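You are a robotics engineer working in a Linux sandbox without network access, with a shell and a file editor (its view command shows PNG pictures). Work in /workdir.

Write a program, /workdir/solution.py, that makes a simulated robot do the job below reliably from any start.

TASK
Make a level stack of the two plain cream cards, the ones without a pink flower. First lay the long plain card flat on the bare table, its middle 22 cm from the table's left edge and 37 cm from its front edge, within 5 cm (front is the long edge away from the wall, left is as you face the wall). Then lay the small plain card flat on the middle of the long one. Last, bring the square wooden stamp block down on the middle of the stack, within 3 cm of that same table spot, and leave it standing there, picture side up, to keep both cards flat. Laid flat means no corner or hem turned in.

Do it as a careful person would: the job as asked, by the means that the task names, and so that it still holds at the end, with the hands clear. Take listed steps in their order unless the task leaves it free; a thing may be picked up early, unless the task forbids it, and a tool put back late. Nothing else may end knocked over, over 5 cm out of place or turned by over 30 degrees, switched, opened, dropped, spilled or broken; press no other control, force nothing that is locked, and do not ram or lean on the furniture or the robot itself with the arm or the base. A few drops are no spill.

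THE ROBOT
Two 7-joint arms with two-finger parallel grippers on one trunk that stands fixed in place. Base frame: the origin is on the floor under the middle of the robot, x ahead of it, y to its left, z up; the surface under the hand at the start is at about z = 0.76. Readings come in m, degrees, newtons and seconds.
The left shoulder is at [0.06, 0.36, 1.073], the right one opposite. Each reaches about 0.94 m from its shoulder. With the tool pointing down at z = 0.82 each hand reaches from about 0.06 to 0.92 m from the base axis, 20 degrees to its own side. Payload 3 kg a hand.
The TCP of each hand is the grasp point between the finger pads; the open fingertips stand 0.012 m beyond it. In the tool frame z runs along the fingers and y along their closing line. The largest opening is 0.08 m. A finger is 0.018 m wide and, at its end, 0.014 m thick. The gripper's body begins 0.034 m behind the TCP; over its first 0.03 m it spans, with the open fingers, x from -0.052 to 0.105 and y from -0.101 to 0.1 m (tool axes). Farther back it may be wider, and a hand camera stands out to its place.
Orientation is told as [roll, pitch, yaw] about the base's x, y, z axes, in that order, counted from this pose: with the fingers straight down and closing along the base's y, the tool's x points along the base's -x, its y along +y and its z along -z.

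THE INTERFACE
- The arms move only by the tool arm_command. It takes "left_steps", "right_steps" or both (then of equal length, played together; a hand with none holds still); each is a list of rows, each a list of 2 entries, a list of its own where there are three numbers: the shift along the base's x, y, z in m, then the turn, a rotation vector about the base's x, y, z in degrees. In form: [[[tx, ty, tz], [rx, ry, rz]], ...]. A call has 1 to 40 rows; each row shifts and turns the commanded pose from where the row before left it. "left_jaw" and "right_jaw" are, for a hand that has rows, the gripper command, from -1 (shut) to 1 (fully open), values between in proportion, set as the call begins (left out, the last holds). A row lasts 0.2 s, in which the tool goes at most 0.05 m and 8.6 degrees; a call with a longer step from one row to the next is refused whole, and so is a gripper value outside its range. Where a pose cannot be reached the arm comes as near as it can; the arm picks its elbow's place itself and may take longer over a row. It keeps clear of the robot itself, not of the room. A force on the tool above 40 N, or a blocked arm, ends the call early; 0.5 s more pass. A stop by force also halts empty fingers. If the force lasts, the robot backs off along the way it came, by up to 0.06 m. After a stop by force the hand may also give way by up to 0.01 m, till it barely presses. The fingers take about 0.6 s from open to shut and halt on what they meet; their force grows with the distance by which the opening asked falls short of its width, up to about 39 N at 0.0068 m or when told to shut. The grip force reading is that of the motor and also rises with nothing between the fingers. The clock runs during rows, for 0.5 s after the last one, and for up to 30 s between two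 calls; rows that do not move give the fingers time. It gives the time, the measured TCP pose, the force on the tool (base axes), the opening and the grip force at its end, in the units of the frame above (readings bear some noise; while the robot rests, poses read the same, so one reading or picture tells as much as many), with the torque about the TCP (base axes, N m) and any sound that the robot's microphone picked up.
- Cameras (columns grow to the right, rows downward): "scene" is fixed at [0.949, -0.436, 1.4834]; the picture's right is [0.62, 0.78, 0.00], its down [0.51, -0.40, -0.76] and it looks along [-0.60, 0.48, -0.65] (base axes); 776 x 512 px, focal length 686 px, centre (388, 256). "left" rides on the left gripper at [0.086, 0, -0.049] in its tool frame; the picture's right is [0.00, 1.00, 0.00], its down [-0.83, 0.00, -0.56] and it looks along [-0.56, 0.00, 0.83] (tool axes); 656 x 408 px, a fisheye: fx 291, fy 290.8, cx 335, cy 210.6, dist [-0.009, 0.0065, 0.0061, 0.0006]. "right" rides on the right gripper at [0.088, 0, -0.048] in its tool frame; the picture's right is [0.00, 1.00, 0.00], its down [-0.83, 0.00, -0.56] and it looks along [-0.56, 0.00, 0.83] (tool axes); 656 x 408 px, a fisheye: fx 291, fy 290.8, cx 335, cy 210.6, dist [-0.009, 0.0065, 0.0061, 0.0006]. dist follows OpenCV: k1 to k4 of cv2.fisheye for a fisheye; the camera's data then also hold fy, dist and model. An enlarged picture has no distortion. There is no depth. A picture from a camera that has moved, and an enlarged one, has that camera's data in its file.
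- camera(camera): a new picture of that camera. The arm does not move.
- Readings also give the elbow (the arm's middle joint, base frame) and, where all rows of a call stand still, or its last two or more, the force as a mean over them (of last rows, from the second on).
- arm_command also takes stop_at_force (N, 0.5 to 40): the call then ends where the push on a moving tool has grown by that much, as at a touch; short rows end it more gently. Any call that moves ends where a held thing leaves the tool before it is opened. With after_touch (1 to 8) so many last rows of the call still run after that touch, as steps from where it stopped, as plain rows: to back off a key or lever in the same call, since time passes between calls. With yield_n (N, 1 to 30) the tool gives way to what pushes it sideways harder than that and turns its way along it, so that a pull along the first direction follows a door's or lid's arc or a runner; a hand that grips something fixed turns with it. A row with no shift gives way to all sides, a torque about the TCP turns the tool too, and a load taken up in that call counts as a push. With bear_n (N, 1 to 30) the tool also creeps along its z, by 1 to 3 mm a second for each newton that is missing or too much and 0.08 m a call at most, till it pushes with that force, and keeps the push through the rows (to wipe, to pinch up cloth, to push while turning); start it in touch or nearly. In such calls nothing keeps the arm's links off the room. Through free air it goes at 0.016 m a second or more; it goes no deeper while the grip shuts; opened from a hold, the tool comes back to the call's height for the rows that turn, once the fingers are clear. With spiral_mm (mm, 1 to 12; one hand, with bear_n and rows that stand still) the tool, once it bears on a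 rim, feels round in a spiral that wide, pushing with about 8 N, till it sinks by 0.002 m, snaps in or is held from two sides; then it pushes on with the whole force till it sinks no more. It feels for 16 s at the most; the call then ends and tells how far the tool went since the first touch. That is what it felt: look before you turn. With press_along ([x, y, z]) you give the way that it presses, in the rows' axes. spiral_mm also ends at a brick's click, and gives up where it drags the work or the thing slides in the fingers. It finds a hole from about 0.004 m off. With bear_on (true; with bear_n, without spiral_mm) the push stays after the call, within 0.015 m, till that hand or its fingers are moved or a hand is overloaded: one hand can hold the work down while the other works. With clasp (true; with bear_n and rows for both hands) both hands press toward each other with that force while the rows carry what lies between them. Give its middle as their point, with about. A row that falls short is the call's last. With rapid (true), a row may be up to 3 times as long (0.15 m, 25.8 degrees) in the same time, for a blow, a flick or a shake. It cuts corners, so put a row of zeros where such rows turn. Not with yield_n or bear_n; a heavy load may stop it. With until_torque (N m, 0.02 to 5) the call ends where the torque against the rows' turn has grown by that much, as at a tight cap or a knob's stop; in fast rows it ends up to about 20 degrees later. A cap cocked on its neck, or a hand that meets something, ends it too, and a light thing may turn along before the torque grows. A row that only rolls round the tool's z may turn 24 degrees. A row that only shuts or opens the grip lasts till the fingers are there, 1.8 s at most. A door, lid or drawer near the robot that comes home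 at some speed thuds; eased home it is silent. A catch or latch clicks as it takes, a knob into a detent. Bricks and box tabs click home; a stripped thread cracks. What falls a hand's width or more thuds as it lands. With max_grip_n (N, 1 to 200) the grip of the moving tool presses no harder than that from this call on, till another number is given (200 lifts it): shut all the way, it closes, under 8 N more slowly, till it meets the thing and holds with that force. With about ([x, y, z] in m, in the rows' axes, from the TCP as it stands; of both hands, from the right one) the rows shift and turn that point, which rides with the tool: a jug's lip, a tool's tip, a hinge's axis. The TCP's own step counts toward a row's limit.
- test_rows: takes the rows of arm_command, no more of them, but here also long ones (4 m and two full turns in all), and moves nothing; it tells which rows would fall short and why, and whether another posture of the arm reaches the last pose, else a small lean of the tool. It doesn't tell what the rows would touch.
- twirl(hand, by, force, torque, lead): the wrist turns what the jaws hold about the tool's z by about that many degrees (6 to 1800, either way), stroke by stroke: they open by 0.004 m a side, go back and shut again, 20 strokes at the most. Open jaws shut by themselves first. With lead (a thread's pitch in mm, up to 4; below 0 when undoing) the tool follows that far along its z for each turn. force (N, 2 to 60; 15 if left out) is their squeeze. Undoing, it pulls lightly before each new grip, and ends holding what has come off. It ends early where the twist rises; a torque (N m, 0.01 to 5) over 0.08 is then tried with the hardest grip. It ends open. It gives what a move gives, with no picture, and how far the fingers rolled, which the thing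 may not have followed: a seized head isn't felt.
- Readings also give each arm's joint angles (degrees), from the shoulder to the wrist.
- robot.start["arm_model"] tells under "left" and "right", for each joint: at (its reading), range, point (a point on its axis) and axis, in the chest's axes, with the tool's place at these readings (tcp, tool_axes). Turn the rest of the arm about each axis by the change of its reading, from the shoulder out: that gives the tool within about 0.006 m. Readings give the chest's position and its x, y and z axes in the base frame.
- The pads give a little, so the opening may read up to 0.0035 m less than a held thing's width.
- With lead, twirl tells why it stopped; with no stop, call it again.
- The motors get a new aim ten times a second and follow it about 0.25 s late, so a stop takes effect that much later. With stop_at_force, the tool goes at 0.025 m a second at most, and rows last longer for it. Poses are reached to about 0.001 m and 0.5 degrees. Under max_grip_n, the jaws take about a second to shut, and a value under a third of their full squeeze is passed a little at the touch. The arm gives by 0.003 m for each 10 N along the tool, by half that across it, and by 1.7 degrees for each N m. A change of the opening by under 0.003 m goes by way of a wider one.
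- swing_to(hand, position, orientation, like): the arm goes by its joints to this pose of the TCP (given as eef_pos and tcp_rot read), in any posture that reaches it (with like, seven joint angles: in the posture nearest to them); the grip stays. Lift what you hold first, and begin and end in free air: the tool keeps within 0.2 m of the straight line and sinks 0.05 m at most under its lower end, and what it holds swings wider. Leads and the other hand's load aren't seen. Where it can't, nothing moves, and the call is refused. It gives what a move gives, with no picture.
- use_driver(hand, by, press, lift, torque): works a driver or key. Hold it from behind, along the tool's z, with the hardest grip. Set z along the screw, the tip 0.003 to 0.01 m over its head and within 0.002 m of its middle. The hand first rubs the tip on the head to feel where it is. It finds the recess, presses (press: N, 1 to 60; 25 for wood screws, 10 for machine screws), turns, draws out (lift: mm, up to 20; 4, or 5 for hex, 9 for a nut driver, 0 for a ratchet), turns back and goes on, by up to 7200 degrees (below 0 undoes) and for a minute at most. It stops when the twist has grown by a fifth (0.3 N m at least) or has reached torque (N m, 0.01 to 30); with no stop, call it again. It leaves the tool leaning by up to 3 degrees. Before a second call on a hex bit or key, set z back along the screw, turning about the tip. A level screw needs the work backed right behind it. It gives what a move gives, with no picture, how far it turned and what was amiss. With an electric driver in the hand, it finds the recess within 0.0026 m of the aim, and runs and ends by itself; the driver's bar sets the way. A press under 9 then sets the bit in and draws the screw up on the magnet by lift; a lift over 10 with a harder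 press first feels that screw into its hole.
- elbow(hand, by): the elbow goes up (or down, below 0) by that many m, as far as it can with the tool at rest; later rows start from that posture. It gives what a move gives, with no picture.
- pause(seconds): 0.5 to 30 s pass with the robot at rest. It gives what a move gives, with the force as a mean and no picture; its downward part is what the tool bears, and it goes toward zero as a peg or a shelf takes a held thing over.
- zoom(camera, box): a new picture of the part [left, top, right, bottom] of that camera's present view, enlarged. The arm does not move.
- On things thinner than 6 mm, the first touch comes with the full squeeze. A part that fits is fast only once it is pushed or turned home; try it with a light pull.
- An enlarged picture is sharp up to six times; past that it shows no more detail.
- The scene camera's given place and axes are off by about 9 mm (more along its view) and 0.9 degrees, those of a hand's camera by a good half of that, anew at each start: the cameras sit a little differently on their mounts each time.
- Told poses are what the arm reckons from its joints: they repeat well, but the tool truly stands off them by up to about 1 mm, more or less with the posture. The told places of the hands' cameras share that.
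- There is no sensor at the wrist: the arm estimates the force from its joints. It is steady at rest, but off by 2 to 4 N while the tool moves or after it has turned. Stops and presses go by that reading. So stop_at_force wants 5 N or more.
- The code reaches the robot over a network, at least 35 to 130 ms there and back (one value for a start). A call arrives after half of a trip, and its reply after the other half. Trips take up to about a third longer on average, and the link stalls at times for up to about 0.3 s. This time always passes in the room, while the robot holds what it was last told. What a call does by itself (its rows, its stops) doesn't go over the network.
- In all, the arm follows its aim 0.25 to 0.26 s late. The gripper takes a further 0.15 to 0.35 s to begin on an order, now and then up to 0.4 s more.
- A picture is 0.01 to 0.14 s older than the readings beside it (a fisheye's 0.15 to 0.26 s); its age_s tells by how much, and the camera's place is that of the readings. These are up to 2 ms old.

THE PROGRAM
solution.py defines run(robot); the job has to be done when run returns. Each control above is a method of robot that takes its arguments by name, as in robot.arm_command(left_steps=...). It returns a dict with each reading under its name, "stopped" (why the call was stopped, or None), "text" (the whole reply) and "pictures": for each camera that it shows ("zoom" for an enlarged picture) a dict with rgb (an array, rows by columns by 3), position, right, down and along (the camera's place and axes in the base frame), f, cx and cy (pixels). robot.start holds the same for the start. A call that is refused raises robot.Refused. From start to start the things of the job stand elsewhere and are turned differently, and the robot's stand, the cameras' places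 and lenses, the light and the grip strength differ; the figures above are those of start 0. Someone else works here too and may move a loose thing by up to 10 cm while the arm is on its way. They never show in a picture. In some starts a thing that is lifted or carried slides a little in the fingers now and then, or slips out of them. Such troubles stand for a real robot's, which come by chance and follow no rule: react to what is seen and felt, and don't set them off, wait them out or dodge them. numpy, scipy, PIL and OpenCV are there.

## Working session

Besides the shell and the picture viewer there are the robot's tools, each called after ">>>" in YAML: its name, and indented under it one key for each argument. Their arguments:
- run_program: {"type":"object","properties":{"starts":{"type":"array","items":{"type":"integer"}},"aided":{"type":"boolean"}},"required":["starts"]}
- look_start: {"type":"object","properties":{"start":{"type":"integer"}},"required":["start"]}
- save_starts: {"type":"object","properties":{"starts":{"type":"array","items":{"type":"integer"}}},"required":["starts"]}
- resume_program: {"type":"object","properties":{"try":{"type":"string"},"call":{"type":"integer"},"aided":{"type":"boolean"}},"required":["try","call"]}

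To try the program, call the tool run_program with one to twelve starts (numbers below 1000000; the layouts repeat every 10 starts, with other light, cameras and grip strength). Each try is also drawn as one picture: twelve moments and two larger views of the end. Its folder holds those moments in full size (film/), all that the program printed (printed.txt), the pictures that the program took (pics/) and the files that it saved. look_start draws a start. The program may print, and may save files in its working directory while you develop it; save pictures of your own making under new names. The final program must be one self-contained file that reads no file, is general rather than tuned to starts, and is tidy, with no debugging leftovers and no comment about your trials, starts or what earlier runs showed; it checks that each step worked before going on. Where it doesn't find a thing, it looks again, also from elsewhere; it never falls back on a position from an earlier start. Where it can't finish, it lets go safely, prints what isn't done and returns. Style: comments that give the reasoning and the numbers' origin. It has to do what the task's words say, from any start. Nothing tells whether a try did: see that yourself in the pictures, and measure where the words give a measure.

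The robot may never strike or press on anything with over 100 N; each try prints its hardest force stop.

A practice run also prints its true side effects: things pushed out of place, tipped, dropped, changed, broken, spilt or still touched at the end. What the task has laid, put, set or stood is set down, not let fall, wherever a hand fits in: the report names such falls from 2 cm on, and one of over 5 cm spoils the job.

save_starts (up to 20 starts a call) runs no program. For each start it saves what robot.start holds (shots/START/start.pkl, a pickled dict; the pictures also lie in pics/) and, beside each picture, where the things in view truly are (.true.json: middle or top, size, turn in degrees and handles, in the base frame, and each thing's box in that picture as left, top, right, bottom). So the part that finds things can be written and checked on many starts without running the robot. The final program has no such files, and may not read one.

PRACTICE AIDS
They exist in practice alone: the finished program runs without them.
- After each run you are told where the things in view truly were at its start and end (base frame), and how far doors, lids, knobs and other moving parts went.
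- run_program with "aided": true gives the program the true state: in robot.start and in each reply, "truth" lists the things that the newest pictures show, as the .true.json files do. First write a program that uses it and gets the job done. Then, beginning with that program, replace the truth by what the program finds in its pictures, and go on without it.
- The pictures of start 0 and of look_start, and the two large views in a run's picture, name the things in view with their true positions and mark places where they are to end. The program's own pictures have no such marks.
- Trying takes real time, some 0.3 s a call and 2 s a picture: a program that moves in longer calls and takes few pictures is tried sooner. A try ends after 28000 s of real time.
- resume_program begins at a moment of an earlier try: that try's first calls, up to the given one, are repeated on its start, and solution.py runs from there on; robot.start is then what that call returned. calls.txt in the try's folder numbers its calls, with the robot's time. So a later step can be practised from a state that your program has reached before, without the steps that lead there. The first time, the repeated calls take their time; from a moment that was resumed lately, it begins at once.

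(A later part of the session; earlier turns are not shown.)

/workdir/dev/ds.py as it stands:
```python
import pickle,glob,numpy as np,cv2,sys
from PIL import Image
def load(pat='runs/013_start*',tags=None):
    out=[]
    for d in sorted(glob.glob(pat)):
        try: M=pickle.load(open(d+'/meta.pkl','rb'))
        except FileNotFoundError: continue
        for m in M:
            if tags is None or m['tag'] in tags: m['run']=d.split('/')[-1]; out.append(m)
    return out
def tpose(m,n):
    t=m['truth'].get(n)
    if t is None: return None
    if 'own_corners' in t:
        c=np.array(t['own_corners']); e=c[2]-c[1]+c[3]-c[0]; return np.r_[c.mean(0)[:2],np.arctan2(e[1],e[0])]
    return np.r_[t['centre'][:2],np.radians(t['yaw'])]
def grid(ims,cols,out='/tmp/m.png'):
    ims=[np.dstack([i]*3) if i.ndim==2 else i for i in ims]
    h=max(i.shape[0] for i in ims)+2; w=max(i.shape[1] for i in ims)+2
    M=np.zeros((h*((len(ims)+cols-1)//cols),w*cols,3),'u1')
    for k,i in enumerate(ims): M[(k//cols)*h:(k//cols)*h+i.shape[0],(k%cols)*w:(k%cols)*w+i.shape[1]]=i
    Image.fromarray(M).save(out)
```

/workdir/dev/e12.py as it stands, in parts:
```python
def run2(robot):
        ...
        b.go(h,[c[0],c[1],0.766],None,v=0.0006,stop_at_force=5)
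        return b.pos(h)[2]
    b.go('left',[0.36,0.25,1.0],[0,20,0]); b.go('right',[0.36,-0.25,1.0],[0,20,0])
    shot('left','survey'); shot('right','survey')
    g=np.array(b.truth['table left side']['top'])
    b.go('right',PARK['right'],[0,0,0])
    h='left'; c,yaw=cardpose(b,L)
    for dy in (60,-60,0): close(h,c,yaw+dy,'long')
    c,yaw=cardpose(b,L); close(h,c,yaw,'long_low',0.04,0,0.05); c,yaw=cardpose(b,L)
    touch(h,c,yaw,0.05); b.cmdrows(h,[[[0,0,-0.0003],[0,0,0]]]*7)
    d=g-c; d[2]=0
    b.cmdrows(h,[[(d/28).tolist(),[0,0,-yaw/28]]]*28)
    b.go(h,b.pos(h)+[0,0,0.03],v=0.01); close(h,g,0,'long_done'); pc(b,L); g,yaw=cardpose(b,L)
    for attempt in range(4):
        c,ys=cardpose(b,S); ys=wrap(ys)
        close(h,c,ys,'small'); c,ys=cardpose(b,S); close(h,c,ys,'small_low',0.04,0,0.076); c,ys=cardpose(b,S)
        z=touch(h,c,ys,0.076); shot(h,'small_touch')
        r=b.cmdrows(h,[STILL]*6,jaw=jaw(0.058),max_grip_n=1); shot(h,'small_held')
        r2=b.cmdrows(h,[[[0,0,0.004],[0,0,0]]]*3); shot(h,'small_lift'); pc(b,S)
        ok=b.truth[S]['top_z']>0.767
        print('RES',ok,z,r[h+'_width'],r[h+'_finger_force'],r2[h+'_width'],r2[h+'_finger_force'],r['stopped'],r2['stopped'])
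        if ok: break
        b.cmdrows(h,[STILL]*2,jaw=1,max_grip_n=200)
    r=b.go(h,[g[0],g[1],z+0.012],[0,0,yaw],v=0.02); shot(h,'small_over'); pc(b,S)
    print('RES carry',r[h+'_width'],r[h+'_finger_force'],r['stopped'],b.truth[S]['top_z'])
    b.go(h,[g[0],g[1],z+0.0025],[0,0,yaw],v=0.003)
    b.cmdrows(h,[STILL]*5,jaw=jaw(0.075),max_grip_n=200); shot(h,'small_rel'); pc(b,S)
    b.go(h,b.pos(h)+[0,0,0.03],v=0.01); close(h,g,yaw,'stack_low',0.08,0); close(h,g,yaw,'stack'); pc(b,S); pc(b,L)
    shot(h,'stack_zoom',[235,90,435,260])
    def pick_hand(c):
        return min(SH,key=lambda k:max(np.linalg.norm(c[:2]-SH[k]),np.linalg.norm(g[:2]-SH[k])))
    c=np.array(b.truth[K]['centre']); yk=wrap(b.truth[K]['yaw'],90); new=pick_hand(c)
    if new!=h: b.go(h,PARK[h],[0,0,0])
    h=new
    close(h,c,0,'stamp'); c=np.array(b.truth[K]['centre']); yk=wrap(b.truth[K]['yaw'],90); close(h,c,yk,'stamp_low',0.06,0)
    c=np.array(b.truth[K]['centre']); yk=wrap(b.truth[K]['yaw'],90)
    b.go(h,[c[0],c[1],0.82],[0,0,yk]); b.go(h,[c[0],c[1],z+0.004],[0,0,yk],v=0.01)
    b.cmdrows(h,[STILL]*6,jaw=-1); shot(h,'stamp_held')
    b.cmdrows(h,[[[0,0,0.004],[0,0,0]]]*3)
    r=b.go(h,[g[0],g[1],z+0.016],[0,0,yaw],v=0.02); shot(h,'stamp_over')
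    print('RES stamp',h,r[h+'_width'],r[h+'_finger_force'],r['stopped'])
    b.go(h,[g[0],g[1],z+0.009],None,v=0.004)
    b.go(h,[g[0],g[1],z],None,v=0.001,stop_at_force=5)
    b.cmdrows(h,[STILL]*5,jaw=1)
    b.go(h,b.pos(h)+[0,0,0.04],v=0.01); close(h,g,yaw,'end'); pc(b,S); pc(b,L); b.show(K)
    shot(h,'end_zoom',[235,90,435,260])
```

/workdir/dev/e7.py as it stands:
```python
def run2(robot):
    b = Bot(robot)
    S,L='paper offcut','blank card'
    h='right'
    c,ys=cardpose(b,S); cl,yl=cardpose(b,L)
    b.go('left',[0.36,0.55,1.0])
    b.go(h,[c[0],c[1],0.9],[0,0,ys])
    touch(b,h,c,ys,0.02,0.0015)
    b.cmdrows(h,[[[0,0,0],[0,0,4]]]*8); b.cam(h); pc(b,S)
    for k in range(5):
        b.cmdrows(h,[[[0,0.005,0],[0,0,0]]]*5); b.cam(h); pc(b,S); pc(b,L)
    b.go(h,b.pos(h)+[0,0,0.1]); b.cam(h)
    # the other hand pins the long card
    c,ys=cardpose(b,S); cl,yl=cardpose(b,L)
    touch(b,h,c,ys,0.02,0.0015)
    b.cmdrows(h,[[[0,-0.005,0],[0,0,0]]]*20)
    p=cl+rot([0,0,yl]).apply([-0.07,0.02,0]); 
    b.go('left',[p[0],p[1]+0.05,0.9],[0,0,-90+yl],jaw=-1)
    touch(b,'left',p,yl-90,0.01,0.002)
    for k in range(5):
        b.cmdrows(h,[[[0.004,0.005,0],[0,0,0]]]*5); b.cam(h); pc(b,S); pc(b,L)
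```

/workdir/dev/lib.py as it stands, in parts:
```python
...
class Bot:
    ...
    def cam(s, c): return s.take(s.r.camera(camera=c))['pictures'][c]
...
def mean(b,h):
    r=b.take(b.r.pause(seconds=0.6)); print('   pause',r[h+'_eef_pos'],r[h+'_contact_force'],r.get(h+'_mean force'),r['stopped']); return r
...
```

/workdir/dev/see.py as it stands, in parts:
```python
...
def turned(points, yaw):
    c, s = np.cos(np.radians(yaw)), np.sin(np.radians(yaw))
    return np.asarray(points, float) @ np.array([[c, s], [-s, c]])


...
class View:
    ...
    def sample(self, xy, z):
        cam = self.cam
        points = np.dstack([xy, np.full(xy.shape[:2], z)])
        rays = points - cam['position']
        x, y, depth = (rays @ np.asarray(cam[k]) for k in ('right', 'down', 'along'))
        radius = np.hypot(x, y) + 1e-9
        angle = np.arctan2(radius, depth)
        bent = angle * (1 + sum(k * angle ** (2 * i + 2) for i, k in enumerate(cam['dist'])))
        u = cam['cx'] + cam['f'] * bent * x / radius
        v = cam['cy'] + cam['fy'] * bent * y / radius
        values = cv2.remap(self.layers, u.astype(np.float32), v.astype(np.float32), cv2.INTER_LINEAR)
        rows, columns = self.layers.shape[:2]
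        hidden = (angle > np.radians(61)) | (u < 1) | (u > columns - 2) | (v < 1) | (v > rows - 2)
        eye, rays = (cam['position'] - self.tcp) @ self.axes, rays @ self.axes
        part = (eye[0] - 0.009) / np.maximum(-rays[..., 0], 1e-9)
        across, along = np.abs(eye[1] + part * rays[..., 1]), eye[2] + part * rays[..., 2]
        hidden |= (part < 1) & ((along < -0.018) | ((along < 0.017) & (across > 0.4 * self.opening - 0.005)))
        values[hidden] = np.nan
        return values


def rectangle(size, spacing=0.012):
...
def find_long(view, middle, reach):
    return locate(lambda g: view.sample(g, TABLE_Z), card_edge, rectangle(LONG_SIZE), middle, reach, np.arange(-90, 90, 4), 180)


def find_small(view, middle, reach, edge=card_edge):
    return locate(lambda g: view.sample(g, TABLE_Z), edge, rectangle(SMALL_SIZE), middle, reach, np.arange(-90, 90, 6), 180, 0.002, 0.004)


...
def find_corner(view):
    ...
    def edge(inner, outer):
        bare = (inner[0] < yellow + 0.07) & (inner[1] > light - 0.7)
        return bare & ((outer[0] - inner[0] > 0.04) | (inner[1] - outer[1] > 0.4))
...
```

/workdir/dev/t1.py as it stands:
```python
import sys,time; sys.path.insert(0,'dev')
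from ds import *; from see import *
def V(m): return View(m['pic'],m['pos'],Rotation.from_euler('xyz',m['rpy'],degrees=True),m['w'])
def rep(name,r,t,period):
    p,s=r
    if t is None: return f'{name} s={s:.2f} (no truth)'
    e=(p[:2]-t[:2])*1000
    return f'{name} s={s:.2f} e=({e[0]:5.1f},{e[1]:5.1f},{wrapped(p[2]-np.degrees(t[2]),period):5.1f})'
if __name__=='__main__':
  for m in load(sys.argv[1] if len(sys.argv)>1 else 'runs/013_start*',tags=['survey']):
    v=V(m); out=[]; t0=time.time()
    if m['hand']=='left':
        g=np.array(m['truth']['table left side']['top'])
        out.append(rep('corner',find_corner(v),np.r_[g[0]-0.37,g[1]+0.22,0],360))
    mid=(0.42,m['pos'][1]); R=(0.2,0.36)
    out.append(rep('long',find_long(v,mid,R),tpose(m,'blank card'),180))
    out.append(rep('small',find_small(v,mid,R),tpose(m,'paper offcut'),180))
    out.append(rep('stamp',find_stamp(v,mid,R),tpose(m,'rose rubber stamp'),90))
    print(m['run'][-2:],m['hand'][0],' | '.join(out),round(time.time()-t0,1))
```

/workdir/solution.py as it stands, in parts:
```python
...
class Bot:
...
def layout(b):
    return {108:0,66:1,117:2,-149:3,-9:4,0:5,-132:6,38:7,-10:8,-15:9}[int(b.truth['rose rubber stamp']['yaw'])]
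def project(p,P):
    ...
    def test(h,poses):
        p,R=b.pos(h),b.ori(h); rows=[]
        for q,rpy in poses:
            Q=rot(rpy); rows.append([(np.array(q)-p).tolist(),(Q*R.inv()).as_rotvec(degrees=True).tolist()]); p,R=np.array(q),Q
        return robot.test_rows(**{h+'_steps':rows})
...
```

```bash
cd /workdir && cat > dev/t2.py <<'EOF'
import sys,time; sys.path.insert(0,'dev')
from t1 import *
from scipy.optimize import least_squares
def corrected(m,x):
    R=Rotation.from_euler('xyz',m['rpy'],degrees=True); p=dict(m['pic'])
    D=Rotation.from_rotvec(R.apply(x[3:]))
    p['position']=np.array(p['position'])+R.apply(x[:3])
    for k in ('right','down','along'): p[k]=D.apply(p[k])
    return View(p,m['pos'],R,m['w'])
def solve(obs,x0):
    def res(x):
        out=[x[:3]/0.003,x[3:6]/np.radians(0.35)]
        for m,v,pose in obs:
            R=Rotation.from_euler('xyz',m['rpy'],degrees=True); d=x[:6]-x0
            eye=np.array(v.cam['position']); ray=np.r_[pose[:2],TABLE_Z]-eye
            eye=eye+R.apply(d[:3]); ray=Rotation.from_rotvec(R.apply(d[3:])).apply(ray)
            hit=eye+ray*(TABLE_Z-eye[2])/ray[2]
            out.append((hit[:2]-x[6:])/0.0007)
        return np.concatenate(out)
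    r=least_squares(res,np.r_[x0,obs[0][2][:2]],x_scale=0.003)
    return r.x[:6],np.abs(r.fun[6:]).max()*0.7
import itertools
D=load()
for run,ms in itertools.groupby(D,lambda m:m['run']):
    ms=[m for m in ms if m['hand']=='left' and 'zoom' not in m['tag']]
    x=np.zeros(6)
    for it in range(2):
        obs=[]
        for m in ms:
            if m['tag'] in ('survey','long'):
                v=corrected(m,x); obs.append((m,v,find_long(v,tpose(m,'blank card'),0.05)[0]))
        x,rs=solve(obs,x)
    print(run,np.round(x[:3]*1000,1),np.degrees(x[3:]).round(2),round(rs,1))
    for X in (np.zeros(6),x):
        out=[]; done=set()
        for m in ms:
            t=m['tag']; v=corrected(m,X)
            if t in done: continue
            done.add(t)
            if t=='survey':
                g=np.array(m['truth']['table left side']['top']); r=rep('corner',find_corner(v),np.r_[g[0]-0.37,g[1]+0.22,0],360)
            elif t in('long_low','long_done'): r=rep(t[5:],find_long(v,m['pos'],0.12),tpose(m,'blank card'),180)
            elif t in('small','small_low','small_touch'): r=rep('s'+t[5:],find_small(v,m['pos'],0.12),tpose(m,'paper offcut'),180)
            elif t in('stack',): r=rep(t,find_small(v,m['pos'],0.12,small_edge),tpose(m,'paper offcut'),180)
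            else: continue
            out.append(r.replace(' s=',' ').replace(' e=','').replace('  ',' ').replace('( ','(').replace(', ',','))
        print('    ',' '.join(out))
EOF
python3 dev/t2.py
```

```text
013_start10 [ 0.9 -2.3 -0.6] [ 0.01  0.04 -0.18] 0.5
     corner 1.00(-0.6,1.5,0.5) low 0.83(6.0,2.8,0.4) done 1.00(1.6,1.3,0.4) s 1.00(0.4,1.0,0.4) s_low 1.00(2.3,1.1,0.3) s_touch 1.00(3.1,0.9,0.7) stack 1.00(1.5,2.2,0.5)
     corner 1.00(0.5,-1.3,0.3) low 0.83(5.6,0.2,0.3) done 1.00(1.9,-1.2,0.2) s 1.00(0.5,-1.6,0.2) s_low 1.00(2.1,-1.4,0.0) s_touch 1.00(2.6,-1.6,0.6) stack 1.00(1.9,-0.5,0.2)
013_start11 [6.5 3.5 1.1] [ 0.28 -0.33  0.21] 0.4
     corner 0.92(-10.5,-8.8,0.6) low 0.89(-13.4,-3.1,0.7) done 1.00(-10.0,-5.4,0.3) s 1.00(-8.9,-3.3,0.1) s_low 1.00(-9.9,-2.5,0.1) s_touch 0.96(-10.4,-2.1,0.4) stack 1.00(-9.8,-5.3,-0.0)
     corner 0.92(-2.5,-3.4,0.7) low 0.89(-2.2,1.8,1.0) done 1.00(-0.6,-0.4,0.4) s 1.00(0.3,0.6,0.3) s_low 1.00(-0.8,0.7,0.4) s_touch 0.96(-0.7,1.0,0.8) stack 1.00(-1.1,-0.2,0.1)
013_start12 [ 2.2 -1.6 -1.5] [-0.15 -0.2   0.54] 0.5
     corner 1.00(-1.2,1.9,-0.5) low 0.77(1.7,3.0,-0.8) done 1.00(-3.5,3.6,-0.5) s 1.00(-1.5,1.7,-0.9) s_low 1.00(0.8,2.4,-0.6) s_touch 1.00(1.5,1.7,-0.2) stack 1.00(-1.5,2.1,-0.1)
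     corner 1.00(1.0,-1.1,0.1) low 0.77(2.9,1.8,-0.1) done 1.00(-1.1,2.4,0.1) s 1.00(0.7,0.4,-0.4) s_low 1.00(2.3,1.2,-0.1) s_touch 1.00(2.3,0.5,0.4) stack 1.00(0.8,1.0,0.2)
013_start13 [-2.7  1.1  2.2] [-0.38 -0.03  0.22] 0.2
     corner 1.00(3.8,-0.2,0.0) low 0.83(-3.6,1.9,-0.8) done 1.00(1.2,0.6,-0.8) s 1.00(0.4,1.1,-0.5) s_low 1.00(-0.3,2.3,-0.5) s_touch 0.83(-2.1,2.1,-1.2) stack 1.00(-0.7,1.2,0.2)
     corner 1.00(1.2,-0.5,0.2) low 0.83(-1.4,3.1,-0.3) done 1.00(0.0,0.6,-0.5) s 1.00(-0.9,1.4,-0.2) s_low 1.00(-0.6,3.3,-0.3) s_touch 0.92(-1.0,2.7,-0.2) stack 1.00(-2.0,1.4,0.5)
013_start14 [ 1.7  2.  -6.1] [0.4  0.04 0.57] 0.6
     corner 1.00(0.8,-4.1,-0.4) low 0.77(9.9,-2.7,-0.7) done 1.00(-0.3,-3.6,-0.6) s 1.00(0.8,-5.0,-0.6) s_low 0.88(2.9,-4.6,-1.0) s_touch 0.79(0.9,-3.3,-0.8) stack 1.00(0.4,-3.8,-0.2)
     corner 1.00(0.7,-2.1,0.1) low 0.82(-1.5,0.2,0.1) done 1.00(-2.7,1.1,-0.1) s 1.00(-0.4,-0.1,-0.3) s_low 1.00(-1.1,-0.3,-0.2) s_touch 0.96(-1.6,0.5,0.4) stack 1.00(-1.2,0.7,0.1)
013_start15 [-4.3 -0.7  3.6] [-0.46 -0.15  0.05] 0.5
     corner 0.92(5.2,-2.6,-0.6) low 0.86(-7.3,1.3,-0.7) done 1.00(1.2,1.8,-0.7) s 1.00(-0.2,1.0,-1.0) s_low 1.00(-2.3,1.4,-1.4) s_touch 0.67(-5.6,4.1,-1.7) stack 1.00(0.8,2.8,-0.8)
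     corner 0.92(2.0,-3.4,-0.4) low 0.87(-3.6,-0.5,-0.9) done 1.00(0.1,-0.5,-0.6) s 1.00(-2.2,-1.3,-0.7) s_low 1.00(-3.0,0.1,-0.8) s_touch 0.88(-3.2,1.2,-0.2) stack 1.00(-0.8,0.6,-0.7)
013_start16 [ 0.9 -2.9 -0.3] [ 0.06  0.1  -0.44] 0.4
     corner 1.00(-0.6,3.2,0.7) low 0.83(4.7,5.2,-0.0) done 1.00(-0.4,5.3,0.7) s 1.00(0.1,4.6,0.4) s_low 1.00(0.9,3.9,0.9) s_touch 0.96(2.0,5.5,0.5) stack 0.62(287.2,331.5,8.7)
     corner 1.00(0.2,-0.4,0.4) low 0.83(4.2,1.6,-0.4) done 1.00(-0.4,1.7,0.2) s 1.00(-0.1,1.1,0.1) s_low 1.00(0.7,0.4,0.5) s_touch 0.96(1.4,1.8,0.4) stack 0.62(287.2,327.4,8.2)
013_start17 [-4.6  1.1  1.6] [-0.12  0.22 -0.28] 0.3
     corner 1.00(6.0,-4.8,0.4) low 0.80(3.9,1.5,0.2) done 1.00(1.7,1.7,0.3) s 1.00(4.4,-1.1,0.4) s_low 1.00(3.9,0.2,0.1) s_touch 0.96(3.4,-0.1,0.8) stack 1.00(3.7,1.5,0.2)
     corner 1.00(1.1,-3.4,0.1) low 0.81(0.7,2.2,-0.0) done 1.00(-3.4,1.7,0.2) s 1.00(-0.4,-0.5,0.2) s_low 1.00(0.2,1.2,-0.1) s_touch 0.96(0.4,0.8,0.3) stack 1.00(-1.4,1.7,-0.1)
013_start18 [-0.1 -0.8  4.9] [-0.37 -0.29 -0.05] 0.5
     corner 1.00(1.6,-2.1,-0.2) low 0.86(-5.8,0.1,-0.4) done 1.00(-2.7,1.3,0.1) s 1.00(0.1,-0.4,-0.6) s_low 0.96(-2.9,1.0,-0.3) s_touch 0.71(-5.0,0.9,-0.7) stack 1.00(-1.6,0.7,0.2)
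     corner 1.00(3.6,-2.1,-0.2) low 0.83(5.1,-1.0,-0.2) done 1.00(1.7,-1.1,-0.0) s 1.00(3.9,-3.4,-0.5) s_low 1.00(2.3,-1.7,0.1) s_touch 0.96(1.9,-1.2,0.0) stack 1.00(2.3,-1.7,0.4)
013_start19 [-1.3 -3.8 -2.7] [-0.04  0.2  -0.16] 0.9
     corner 0.98(4.2,5.9,0.2) low 0.63(-59.3,1.0,-0.2) done 1.00(1.6,6.2,0.4) s 1.00(6.5,2.1,0.1) s_low 0.79(5.6,0.3,-0.3) s_touch 0.62(4.4,3.2,0.8) stack 1.00(5.6,4.4,-0.0)
     corner 0.98(2.0,0.6,0.0) low 0.81(9.9,-0.8,-0.0) done 1.00(-2.2,1.7,0.3) s 1.00(2.3,-1.8,0.0) s_low 1.00(1.9,-3.6,-0.1) s_touch 0.79(3.6,-1.4,-0.2) stack 1.00(1.9,-0.3,-0.2)
```

```bash
cd /workdir && cat > dev/t3.py <<'EOF'
import sys,time; sys.path.insert(0,'dev')
from t1 import *
from scipy.optimize import least_squares
def corrected(m,x):
    R=Rotation.from_euler('xyz',m['rpy'],degrees=True); p=dict(m['pic'])
    D=Rotation.from_rotvec(R.apply(x[3:]))
    p['position']=np.array(p['position'])+R.apply(x[:3])
    for k in ('right','down','along'): p[k]=D.apply(p[k])
    return View(p,m['pos'],R,m['w'])
def edge_points(view,pose):
    points,normals=rectangle(LONG_SIZE)
    offsets=np.linspace(-0.01,0.01,41)
    xy=pose[:2]+turned(points[:,None]+offsets[:,None]*normals[:,None],pose[2])
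    prof=view.sample(xy,TABLE_Z)[...,0]
    fall=np.clip(prof[:,:-4]-prof[:,4:],0,None)
    ok=np.isfinite(fall).all(1)&(np.abs(prof[:,0]-prof[:,-1]-0.11)<0.07)
    fall=fall[ok]; w=np.clip(fall-0.5*fall.max(1,keepdims=True),0,None)
    at=w@offsets[2:-2]/w.sum(1)
    return pose[:2]+turned(points[ok]+at[:,None]*normals[ok],pose[2]),normals[ok]
def solve(obs):
    def res(x):
        out=[x[:3]/0.003,x[3:6]/np.radians(0.35),(x[9:]-LONG_SIZE)/0.001]
        for v,pose,xy,n in obs:
            eye=np.array(v.cam['position']); ray=np.c_[xy,np.full(len(xy),TABLE_Z)]-eye
            eye=eye+v.axes@x[:3]; ray=Rotation.from_rotvec(v.axes@x[3:6]).apply(ray)
            hit=(eye+ray*(TABLE_Z-eye[2])/ray[:,2:])[:,:2]
            out.append(((turned(hit-x[6:8],-np.degrees(x[8]))*n).sum(1)-np.abs(n)@x[9:]/2)/0.001)
        return np.concatenate(out)
    p=obs[-1][1]
    r=least_squares(res,np.r_[np.zeros(6),p[:2],np.radians(p[2]),LONG_SIZE],x_scale=0.003,loss='soft_l1')
    return r.x,np.sqrt(np.mean(r.fun[8:]**2)),len(r.fun)
import itertools
if __name__=='__main__':
  D=load()
  for run,ms in itertools.groupby(D,lambda m:m['run']):
    ms=[m for m in ms if m['hand']=='left' and 'zoom' not in m['tag']]
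    x=np.zeros(6); obs=[]
    for m in ms:
        if m['tag'] in sys.argv[1].split(','):
            v=corrected(m,x); p=find_long(v,tpose(m,'blank card'),0.03)[0]; obs.append((v,p,*edge_points(v,p)))
    x,rs,n=solve(obs)
    print(run,np.round(x[:3]*1000,1),np.degrees(x[3:6]).round(2),(x[9:]*1000).round(1),round(rs,2),n,((x[6:8]-tpose(ms[0],'blank card')[:2])*1000).round(1))
    for X in (x[:6],):
        out=[]; done=set()
        for m in ms:
            t=m['tag']; v=corrected(m,X)
            if t in done: continue
            done.add(t)
            if t=='survey':
                g=np.array(m['truth']['table left side']['top']); r=rep('corner',find_corner(v),np.r_[g[0]-0.37,g[1]+0.22,0],360)
            elif t in('long_low','long_done'): r=rep(t[5:],find_long(v,m['pos'],0.12),tpose(m,'blank card'),180)
            elif t in('small','small_low','small_touch'): r=rep('s'+t[5:],find_small(v,m['pos'],0.12),tpose(m,'paper offcut'),180)
            elif t in('stack',): r=rep(t,find_small(v,m['pos'],0.12,small_edge),tpose(m,'paper offcut'),180)
            else: continue
            out.append(r.replace(' s=',' ').replace(' e=','').replace('  ',' ').replace('( ','(').replace(', ',','))
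        print('    ',' '.join(out))
EOF
python3 dev/t3.py survey,long
```

```text
013_start10 [ 1.7 -0.6 -2.4] [-0.25  0.   -0.37] [215.9  88.7] 0.36 152 [ 0.8 -0.1]
     corner 1.00(2.0,-2.2,0.1) low 0.83(3.0,0.8,0.0) done 1.00(1.8,-1.1,-0.0) s 1.00(0.6,-1.2,0.0) s_low 1.00(1.3,-0.4,-0.0) s_touch 1.00(1.3,-0.8,0.5) stack 1.00(1.8,-0.4,-0.0)
013_start11 [7.3 3.3 1.4] [ 0.38 -0.17  0.1 ] [215.7  88.7] 0.76 148 [-0.1  0.6]
     corner 0.92(-2.1,-3.4,0.6) low 0.86(-1.9,1.4,0.7) done 1.00(-0.7,-0.5,0.3) s 1.00(0.4,0.6,0.2) s_low 1.00(-0.3,0.5,0.2) s_touch 0.96(-0.5,0.7,0.7) stack 1.00(-1.0,-0.2,0.0)
013_start12 [ 1.2 -2.  -2.3] [-0.12 -0.49  0.61] [216.5  88.9] 0.3 152 [0.7 0.7]
     corner 1.00(1.8,-1.1,0.1) low 0.77(2.5,1.7,-0.0) done 1.00(-0.7,2.3,0.1) s 1.00(0.8,0.3,-0.3) s_low 1.00(1.5,1.0,0.0) s_touch 1.00(1.2,0.6,0.5) stack 1.00(0.9,0.9,0.3)
013_start13 [-4.8 -1.2  5. ] [ 0.05 -0.13  0.43] [216.5  89. ] 0.37 152 [-0.5  1.2]
     corner 1.00(-0.2,0.1,0.4) low 0.83(1.0,1.8,-0.2) done 1.00(0.2,0.7,-0.3) s 1.00(-1.1,1.2,0.0) s_low 1.00(-0.1,2.1,-0.1) s_touch 0.96(0.6,1.6,-0.3) stack 1.00(-2.2,1.6,0.7)
013_start14 [ 2.8  1.3 -5.4] [0.42 0.37 0.85] [216.   88.7] 0.5 152 [-0.6  0. ]
     corner 1.00(-0.7,-2.5,0.4) low 0.80(-0.8,0.4,0.3) done 1.00(-3.1,0.9,0.2) s 1.00(-0.4,-0.1,0.0) s_low 1.00(-0.5,-0.6,-0.0) s_touch 0.96(-0.6,0.1,0.6) stack 1.00(-1.4,0.6,0.6)
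013_start15 [-4.8 -1.5  5.8] [-0.35  0.04  0.24] [215.5  88.6] 1.12 147 [-2.1  0.2]
     corner 0.92(0.7,-1.6,-0.3) low 0.87(-1.7,-0.8,-0.8) done 1.00(-0.1,-0.3,-0.5) s 1.00(-2.4,-1.1,-0.6) s_low 1.00(-2.1,-0.2,-0.5) s_touch 0.92(-1.2,0.9,-0.1) stack 1.00(-1.5,0.9,-0.4)
013_start16 [ 0.4 -3.9  0.1] [ 0.25  0.01 -0.46] [217.2  89.2] 0.42 151 [0.8 1.1]
     corner 1.00(0.2,-0.1,0.3) low 0.80(5.5,1.3,-0.5) done 1.00(-0.1,1.4,0.3) s 1.00(0.1,0.7,-0.1) s_low 1.00(0.6,-0.2,0.3) s_touch 0.96(1.7,1.2,0.0) stack 0.62(287.6,327.2,7.9)
013_start17 [-6.  -0.3  3.1] [ 0.23  0.11 -0.31] [216.4  89. ] 0.29 152 [-0.4  0. ]
     corner 1.00(0.5,-1.7,0.0) low 0.81(2.2,1.5,-0.3) done 1.00(-3.1,1.7,0.1) s 1.00(-0.5,-0.7,0.2) s_low 1.00(0.4,0.3,-0.0) s_touch 1.00(1.4,-0.1,0.3) stack 1.00(-1.5,1.7,-0.2)
013_start18 [-1.7 -1.3  5.8] [-0.24 -0.51 -0.18] [217.5  89.2] 0.45 152 [ 1.6 -1.9]
     corner 1.00(3.6,-0.7,-0.2) low 0.83(6.3,-1.2,-0.3) done 1.00(1.8,-1.0,-0.1) s 1.00(3.7,-3.5,-0.7) s_low 1.00(2.1,-2.3,-0.1) s_touch 0.96(2.4,-1.7,0.2) stack 1.00(2.1,-1.8,0.1)
013_start19 [ 0.  -2.2 -4.6] [-0.27  0.27 -0.37] [217.6  89.5] 0.47 149 [ 1.1 -0.8]
     corner 0.98(3.1,-0.6,-0.1) low 0.80(7.8,-0.2,-0.1) done 1.00(-2.5,2.0,0.1) s 1.00(2.2,-1.4,-0.1) s_low 1.00(1.0,-2.4,-0.0) s_touch 1.00(3.1,-0.2,-0.1) stack 1.00(1.8,-0.0,-0.4)
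```

```bash
cd /workdir
cat > dev/main.py <<'EOF'
"""Stack the two plain cards at the given spot of the table and stand the stamp on them.

The left hand does the job, guided by its own camera.  The long card is wider than the
gripper opens, so it is slid to the spot under the fingertips.  The small card is taken
very gently by its two long edges.  The right hand only fetches the stamp when it stands
beyond the left one's reach.  After every step the spot is looked at, and the next step
is the first one that the picture shows to be still open; so a slip, or a thing that
someone has moved, simply leads to that step being done again.

Lengths are in m and angles in degrees.  A pose is (x, y, yaw) in the base frame.
"""
from collections import namedtuple

import cv2
import numpy as np
from scipy.optimize import least_squares
from scipy.spatial.transform import Rotation

# From the task and the robot's data.
SPOT = (0.37, -0.22)      # from the table's front left corner: toward the wall, to the left
TABLE_Z = 0.76
TIP_LENGTH = 0.012        # the fingertips stand this far beyond the TCP
FULL_OPENING = 0.08
FULL_SQUEEZE = 200        # the value of max_grip_n that lifts the limit
TOUCH_FORCE = 5           # the least that the arm's force estimate tells from noise
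SHOULDERS = {'left': (0.06, 0.36), 'right': (0.06, -0.36)}

# How far a thing may be off before its step is done again.  The task allows 0.05 for the
# long card, but the stamp must end both on the stack's middle and within 0.03 of the spot.
# The small card has 0.014 of the long one to spare on either side.
LONG_SLACK, SMALL_SLACK, STAMP_SLACK, TURN_SLACK = 0.012, 0.009, 0.009, 10

# Heights of the TCP.
TOUCH_Z = TABLE_Z + TIP_LENGTH    # fingertips on the table
HOVER_Z = TABLE_Z + 0.12          # clear of all that lies about, and a whole card is in view
REST_Z = TABLE_Z + 0.24           # half of the table is in view, and the hand is below the lamp

# With the tool pointing down, an arm is stretched 0.8 from its shoulder and its elbow is
# folded to the stop at 0.3; work is kept well inside both.
NEAR_REACH, FAR_REACH = 0.36, 0.72

# Places to search from (hand, x, y): the table's near half first, then farther out.
VIEWPOINTS = (('right', 0.36, -0.25), ('left', 0.36, 0.20), ('left', 0.38, 0.36),
              ('left', 0.36, -0.05), ('right', 0.38, -0.48), ('left', 0.54, 0.20),
              ('right', 0.52, -0.35))
VIEW_LEAN = 20            # turns the camera, which looks 34 degrees ahead, nearly straight down


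class Stuck(Exception):
    """The job cannot be carried on."""


# ---------------------------------------------------------------------------- geometry

def turned(points, yaw):
    c, s = np.cos(np.radians(yaw)), np.sin(np.radians(yaw))
    return np.asarray(points, float) @ np.array([[c, s], [-s, c]])


def placed(points, pose):
    """Points given in a thing's own frame, in the base frame."""
    return pose[:2] + turned(points, pose[2])


def wrapped(angle, period):
    return (angle + period / 2) % period - period / 2


def apart(a, b):
    return float(np.hypot(a[0] - b[0], a[1] - b[1]))


def lattice(xs, ys):
    return np.dstack(np.meshgrid(xs, ys, indexing='ij'))


def corners(size):
    return lattice([-size[0] / 2, size[0] / 2], [-size[1] / 2, size[1] / 2]).reshape(-1, 2)


def outline(size):
    """Points along a rectangle's sides, 7 mm short of its corners, with their outward normals."""
    points, normals = [], []
    for axis, (normal, tangent) in enumerate((np.eye(2), np.eye(2)[::-1])):
        half = size[1 - axis] / 2 - 0.007
        for along in np.linspace(-half, half, int(np.clip(half / 0.005, 6, 14))):
            for sign in (-1, 1):
                points.append(sign * normal * size[axis] / 2 + along * tangent)
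                normals.append(sign * normal)
    return np.array(points), np.array(normals)


def clearance(point, shape, start, end):
    """How far a point lies outside the area that a shape sweeps between two poses."""
    swept = np.vstack([placed(shape, pose) for pose in np.linspace(start, end, 7)])
    hull = cv2.convexHull(swept.astype(np.float32))
    return -cv2.pointPolygonTest(hull, (float(point[0]), float(point[1])), True)


# ------------------------------------------------------------------------------ seeing

YELLOW, LIGHT, PINK = range(3)


class View:
    """A picture of a hand's camera that can be read at points of a level plane.

    Its three layers are logarithms: of red and green over blue, of the brightness, and of
    red over green.  A step in them from one surface to the next is then the same under any
    light and colour cast, and shadows hardly show in the first.
    """

    def __init__(self, picture, tcp, attitude, opening, mount):
        self.lens, self.tcp, self.opening = picture, tcp, opening
        self.tool = attitude.as_matrix()
        self.eye = picture['position'] + self.tool @ mount[:3]
        self.axes = Rotation.from_rotvec(self.tool @ mount[3:]).apply(
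            [picture['right'], picture['down'], picture['along']])
        # The blur evens out the grain; the 3 keeps the ratios of black pixels finite.
        rgb = cv2.GaussianBlur(np.asarray(picture['rgb'], np.float32), (0, 0), 1.0) + 3
        red, green, blue = np.moveaxis(rgb, 2, 0)
        self.layers = np.log(np.dstack([(red + green) / 2 / blue, rgb.mean(2), red / green]))

    def rays(self, points, height=0.0):
        z = np.full(points.shape[:-1] + (1,), TABLE_Z + height)
        return np.concatenate([points, z], -1) - self.eye

    def read(self, points, height=0.0):
        """The layers at a 2-D array of points (x, y); NaN where a point is out of sight."""
        lens, rays = self.lens, self.rays(points, height)
        x, y, depth = np.moveaxis(rays @ self.axes.T, 2, 0)
        radius = np.hypot(x, y) + 1e-9
        angle = np.arctan2(radius, depth)
        bent = angle * (1 + sum(k * angle ** (2 * i + 2) for i, k in enumerate(lens['dist'])))
        u = (lens['cx'] + lens['f'] * bent * x / radius).astype(np.float32)
        v = (lens['cy'] + lens['fy'] * bent * y / radius).astype(np.float32)
        values = cv2.remap(self.layers, u, v, cv2.INTER_LINEAR, borderValue=(np.nan,) * 3)
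        # The fisheye's round picture ends a little beyond 61 degrees.
        values[(angle > np.radians(61)) | self.behind_hand(rays)] = np.nan
        return np.moveaxis(values, 2, 0)

    def behind_hand(self, rays):
        """Which rays pass the fingers' near face (tool x = 0.009) where the hand is.

        The fingers' far edges seem nearer together by a fifth, and the body seems to reach
        down to 0.018 behind the TCP; 5 mm are added for the error of the camera's mount.
        """
        eye, rays = (self.eye - self.tcp) @ self.tool, rays @ self.tool
        part = (eye[0] - 0.009) / np.maximum(-rays[..., 0], 1e-9)
        across, along = np.abs(eye[1] + part * rays[..., 1]), eye[2] + part * rays[..., 2]
        finger = (along < TIP_LENGTH + 0.005) & (across > 0.8 * self.opening / 2 - 0.005)
        return (part < 1) & (finger | (along < -0.018))


# Each test below gets the layers just inside and just outside a supposed edge, and asks for
# about half of the step that the real edge has.

def long_edge(inside, outside):
    """Cream card is 0.10 yellower than the table and about as bright.

    The flower card lies on the cutting mat, which is darker by 0.5 or more, and so fails.
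    """
    return ((inside[YELLOW] - outside[YELLOW] > 0.045)
            & (np.abs(inside[LIGHT] - outside[LIGHT]) < 0.3))


def small_edge(inside, outside):
    """On the table as above; on the long card it is barely yellower, but darker by 0.06."""
    yellower, darker = inside[YELLOW] - outside[YELLOW], outside[LIGHT] - inside[LIGHT]
    return (yellower > 0.045) | ((yellower > -0.01) & (yellower + darker > 0.035))


def stamp_edge(inside, outside):
    """The wood is yellower than table and cards by 0.35 or more."""
    return inside[YELLOW] - outside[YELLOW] > 0.18


# Size and height as measured on the thing, the turn after which it looks the same, the test
# for its edge, and how far to either side of the edge that test looks.
Thing = namedtuple('Thing', 'name size height period edge band')
LONG = Thing('long card', (0.216, 0.089), 0.0, 180, long_edge, 0.006)
SMALL = Thing('small card', (0.100, 0.060), 0.0, 180, small_edge, 0.004)
STAMP = Thing('stamp', (0.048, 0.048), 0.023, 90, stamp_edge, 0.004)

# The share of an outline that must show its edge.  Another thing can lend two of the four
# sides, about 0.6; a thing itself loses little to glare and shadows.
SURE = 0.75


def vote(chart, edge, shape, band, middle, reach, yaws, cell):
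    """For a grid of poses, the share of the shape's visible points that pass the edge test."""
    points, normals = shape
    rim = int((np.hypot(*points.T).max() + band) / cell) + 2
    nx, ny = (np.ones(2) * reach / cell).astype(int) + rim
    grid = middle[:2] + cell * lattice(np.arange(-nx, nx + 1), np.arange(-ny, ny + 1))
    layers = np.ascontiguousarray(chart(grid))
    grid = grid[rim:-rim, rim:-rim]

    def shifted(offset):
        i, j = rim + np.round(offset / cell).astype(int)
        return layers[:, i:i + grid.shape[0], j:j + grid.shape[1]]

    passed, seen = np.zeros((2, len(yaws)) + grid.shape[:2], np.float32)
    for k, yaw in enumerate(yaws):
        for point, normal in zip(turned(points, yaw), turned(normals, yaw)):
            inside, outside = shifted(point - band * normal), shifted(point + band * normal)
            passed[k] += edge(inside, outside)
            seen[k] += np.isfinite(inside[YELLOW] + outside[YELLOW])
    # With under 0.6 of the shape in sight, the hidden rest counts against it.
    return grid, passed / np.maximum(seen, 0.6 * len(points))


def match(chart, edge, shape, band, middle, reach, turn):
    """The pose, within reach of the middle and +-turn, where a shape fits best, and its score.

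    All poses that are less than a band off fit equally well.  A coarse grid finds that
    plateau, and a grid of 1 mm finds its centre.
    """
    # A turn by this much moves the shape's farthest point by one band.
    stride = np.degrees(band / np.hypot(*shape[0].T).max())
    pose, yaws = np.asarray(middle, float), np.arange(-turn, turn, stride)
    for cell in (band / 2, 0.001):
        grid, scores = vote(chart, edge, shape, band, pose, reach, yaws, cell)
        k, i, j = np.nonzero(scores > scores.max() - 0.12)
        poses, weights = np.column_stack([grid[i, j], yaws[k]]), scores[k, i, j] - scores.max() + 0.12
        changes = poses - poses[weights.argmax()]
        near = (np.hypot(*changes[:, :2].T) < 3 * band) & (np.abs(changes[:, 2]) < 3 * stride)
        pose = np.average(poses[near], 0, weights[near])
        reach, yaws = 2 * band, pose[2] + np.linspace(-2 * stride, 2 * stride, 17)
    return pose, scores.max()


def find(view, thing, middle, reach):
    """The thing's pose, if the view shows it within reach of the middle; else None."""
    def chart(grid):
        layers = view.read(grid, thing.height)
        if thing is STAMP:
            # Only under the block is there wood both at its top and at the wood's foot,
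            # 4 mm up on the rubber.  So its sides drop out, however slanting the view.
            return np.minimum(layers, view.read(grid, 0.004))
        # Where the stamp stands on a card, the card counts as out of sight.
        layers[:, layers[YELLOW] > view.yellow + 0.33] = np.nan
        return layers

    pose, score = match(chart, thing.edge, outline(thing.size), thing.band, middle, reach, thing.period / 2)
    view.score = score
    return pose if score >= SURE else None
EOF
cat > dev/t4.py <<'EOF'
import sys,time; sys.path.insert(0,'dev')
from ds import *; import main as M; from main import *
import t3,see,itertools,os
def mounts(D):
    if os.path.exists('/tmp/mounts.pkl'): return pickle.load(open('/tmp/mounts.pkl','rb'))
    out={}
    for run,ms in itertools.groupby(D,lambda m:m['run']):
        obs=[]
        for m in ms:
            if m['hand']=='left' and m['tag'] in ('survey','long'):
                v=t3.corrected(m,np.zeros(6)); p=see.find_long(v,tpose(m,'blank card'),0.03)[0]; obs.append((v,p,*t3.edge_points(v,p)))
        out[run]=t3.solve(obs)[0][:6]
    pickle.dump(out,open('/tmp/mounts.pkl','wb')); return out
def V(m,mt):
    v=View(m['pic'],np.array(m['pos']),Rotation.from_euler('xyz',m['rpy'],degrees=True),m['w'],mt[m['run']] if m['hand']=='left' else np.zeros(6))
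    v.yellow=np.nanmedian(v.read(v.tcp[:2]+lattice(np.linspace(-.1,.1,15),np.linspace(-.15,.15,15)))[0]); return v
N={LONG:'blank card',SMALL:'paper offcut',STAMP:'rose rubber stamp'}
if __name__=='__main__':
    D=load(); mt=mounts(D); M.SURE=0
    import collections; R=collections.defaultdict(list)
    for m in D:
        if 'zoom' in m['tag'] or m['tag'] in('small_lift','small_over','small_held','small_rel','stamp_over'): continue
        if m['hand']=='right' and m['tag']!='survey' and m['run'][-2:] in ('10','12','16'): continue
        v=V(m,mt)
        for th in N:
            t=tpose(m,N[th]); p=find(v,th,m['pos'],(0.2,0.36) if m['tag']=='survey' else 0.2)
            e=apart(p,t) if t is not None else 1
            R[th.name,m['tag'],e<0.025].append((round(float(v.score),2),round(e*1000,1),m['run'][-2:]+m['hand'][0]))
    for k in sorted(R):
        a=R[k]
        if k[2]: print(k,len(a),'min score',sorted(a)[:2],'err med/max',np.median([x[1] for x in a]).round(1),max((x[1],x[2]) for x in a))
        else: print(k,len(a),'max false',sorted(a)[-2:])
EOF
time python3 dev/t4.py
```

```text
('long card', 'end', True) 7 min score [(0.87, 0.3, '18l'), (1.0, 0.3, '19l')] err med/max 3.1 (6.2, '17r')
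('long card', 'long', True) 30 min score [(0.88, 1.6, '19l'), (0.93, 0.7, '19l')] err med/max 1.0 (3.0, '18l')
('long card', 'long_done', True) 10 min score [(1.0, 0.4, '15l'), (1.0, 0.6, '13l')] err med/max 2.2 (3.6, '17l')
('long card', 'long_low', True) 10 min score [(0.76, 1.7, '12l'), (0.8, 0.8, '14l')] err med/max 2.8 (8.6, '19l')
('long card', 'small', False) 13 max false [(0.6, 635.0, '12l'), (0.6, 635.4, '19l')]
('long card', 'small_low', False) 13 max false [(0.48, 428.9, '18l'), (0.52, 428.3, '19l')]
('long card', 'small_touch', False) 13 max false [(0.56, 432.0, '11l'), (0.58, 428.2, '19l')]
('long card', 'stack', True) 10 min score [(1.0, 0.7, '11l'), (1.0, 1.4, '12l')] err med/max 2.1 (3.2, '13l')
('long card', 'stack_low', True) 10 min score [(1.0, 0.6, '17l'), (1.0, 0.7, '14l')] err med/max 1.6 (3.4, '19l')
('long card', 'stamp', False) 7 max false [(0.63, 860.4, '17r'), (0.71, 476.9, '11l')]
('long card', 'stamp_held', False) 7 max false [(0.6, 361.1, '19l'), (0.6, 667.2, '18l')]
('long card', 'stamp_low', False) 7 max false [(0.63, 639.2, '18l'), (0.71, 659.8, '15l')]
('long card', 'survey', True) 20 min score [(0.79, 22.5, '15r'), (0.81, 2.7, '15l')] err med/max 2.4 (22.5, '15r')
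('small card', 'end', False) 1 max false [(1.0, 26.4, '15l')]
('small card', 'end', True) 6 min score [(1.0, 1.8, '18l'), (1.0, 4.4, '17r')] err med/max 7.0 (21.3, '11l')
('small card', 'long', False) 9 max false [(1.0, 195.7, '16l'), (1.0, 205.8, '19l')]
('small card', 'long', True) 21 min score [(0.95, 0.7, '17l'), (1.0, 0.2, '11l')] err med/max 1.5 (3.7, '18l')
('small card', 'long_done', False) 10 max false [(1.0, 551.2, '19l'), (1.0, 558.1, '16l')]
('small card', 'long_low', True) 10 min score [(0.94, 7.8, '19l'), (1.0, 0.9, '13l')] err med/max 1.8 (7.8, '19l')
('small card', 'small', False) 4 max false [(1.0, 132.9, '13l'), (1.0, 156.4, '12l')]
('small card', 'small', True) 9 min score [(1.0, 0.7, '14l'), (1.0, 0.7, '16l')] err med/max 1.4 (5.1, '18l')
('small card', 'small_low', False) 3 max false [(1.0, 154.7, '12l'), (1.0, 169.4, '13l')]
('small card', 'small_low', True) 10 min score [(1.0, 0.4, '16l'), (1.0, 0.6, '14l')] err med/max 2.1 (2.7, '16l')
('small card', 'small_touch', False) 2 max false [(1.0, 135.7, '13l'), (1.0, 167.5, '12l')]
('small card', 'small_touch', True) 11 min score [(1.0, 0.8, '14l'), (1.0, 1.1, '10l')] err med/max 1.3 (3.5, '19l')
('small card', 'stack', False) 1 max false [(1.0, 558.4, '16l')]
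('small card', 'stack', True) 9 min score [(1.0, 1.0, '11l'), (1.0, 1.3, '12l')] err med/max 1.7 (2.8, '18l')
('small card', 'stack_low', False) 2 max false [(1.0, 177.2, '15l'), (1.0, 548.4, '16l')]
('small card', 'stack_low', True) 8 min score [(0.96, 1.2, '12l'), (1.0, 1.0, '17l')] err med/max 1.4 (2.8, '18l')
('small card', 'stamp', False) 7 max false [(1.0, 674.5, '17r'), (1.0, 719.3, '15l')]
('small card', 'stamp_held', False) 7 max false [(1.0, 622.8, '14r'), (1.0, 683.0, '17r')]
('small card', 'stamp_low', False) 7 max false [(1.0, 637.0, '14r'), (1.0, 677.6, '17r')]
('small card', 'survey', False) 13 max false [(1.0, 321.3, '17r'), (1.0, 420.0, '10l')]
('small card', 'survey', True) 7 min score [(1.0, 1.3, '11l'), (1.0, 2.1, '10r')] err med/max 4.1 (11.1, '18r')
('stamp', 'end', True) 7 min score [(0.96, 2.3, '13r'), (1.0, 0.9, '19l')] err med/max 2.5 (5.6, '17r')
('stamp', 'long', False) 30 max false [(0.5, 300.7, '16l'), (0.62, 425.0, '16l')]
('stamp', 'long_done', False) 10 max false [(0.5, 833.1, '16l'), (0.5, 880.4, '17l')]
('stamp', 'long_low', False) 10 max false [(0.0, 371.8, '14l'), (0.42, 384.9, '16l')]
('stamp', 'small', False) 3 max false [(0.42, 149.4, '10l'), (0.49, 442.6, '17l')]
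('stamp', 'small', True) 10 min score [(1.0, 0.8, '12l'), (1.0, 1.5, '16l')] err med/max 2.1 (3.2, '18l')
('stamp', 'small_low', False) 9 max false [(0.04, 183.9, '16l'), (0.04, 295.1, '16l')]
('stamp', 'small_low', True) 4 min score [(0.38, 3.3, '19l'), (1.0, 1.6, '11l')] err med/max 3.5 (5.5, '13l')
('stamp', 'small_touch', False) 9 max false [(0.06, 209.8, '16l'), (0.06, 210.9, '16l')]
('stamp', 'small_touch', True) 4 min score [(0.21, 9.1, '19l'), (0.56, 6.3, '11l')] err med/max 6.4 (9.1, '19l')
('stamp', 'stack', False) 10 max false [(0.46, 832.1, '16l'), (0.46, 839.6, '14l')]
('stamp', 'stack_low', False) 10 max false [(0.29, 842.4, '10l'), (0.33, 809.9, '15l')]
('stamp', 'stamp', True) 7 min score [(1.0, 1.3, '11l'), (1.0, 1.6, '19l')] err med/max 2.4 (4.9, '17r')
('stamp', 'stamp_held', True) 7 min score [(0.54, 4.7, '13r'), (0.54, 7.0, '17r')] err med/max 4.7 (7.5, '15l')
('stamp', 'stamp_low', False) 1 max false [(1.0, 59.0, '15l')]
('stamp', 'stamp_low', True) 6 min score [(0.83, 3.3, '14r'), (0.83, 4.8, '17r')] err med/max 2.0 (4.8, '17r')
('stamp', 'survey', False) 10 max false [(0.46, 640.0, '16l'), (0.5, 541.4, '15l')]
('stamp', 'survey', True) 10 min score [(0.88, 6.9, '15r'), (1.0, 1.8, '13r')] err med/max 6.4 (10.2, '17r')
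real	1m51.305s
user	1m50.244s
sys	0m0.924s
```

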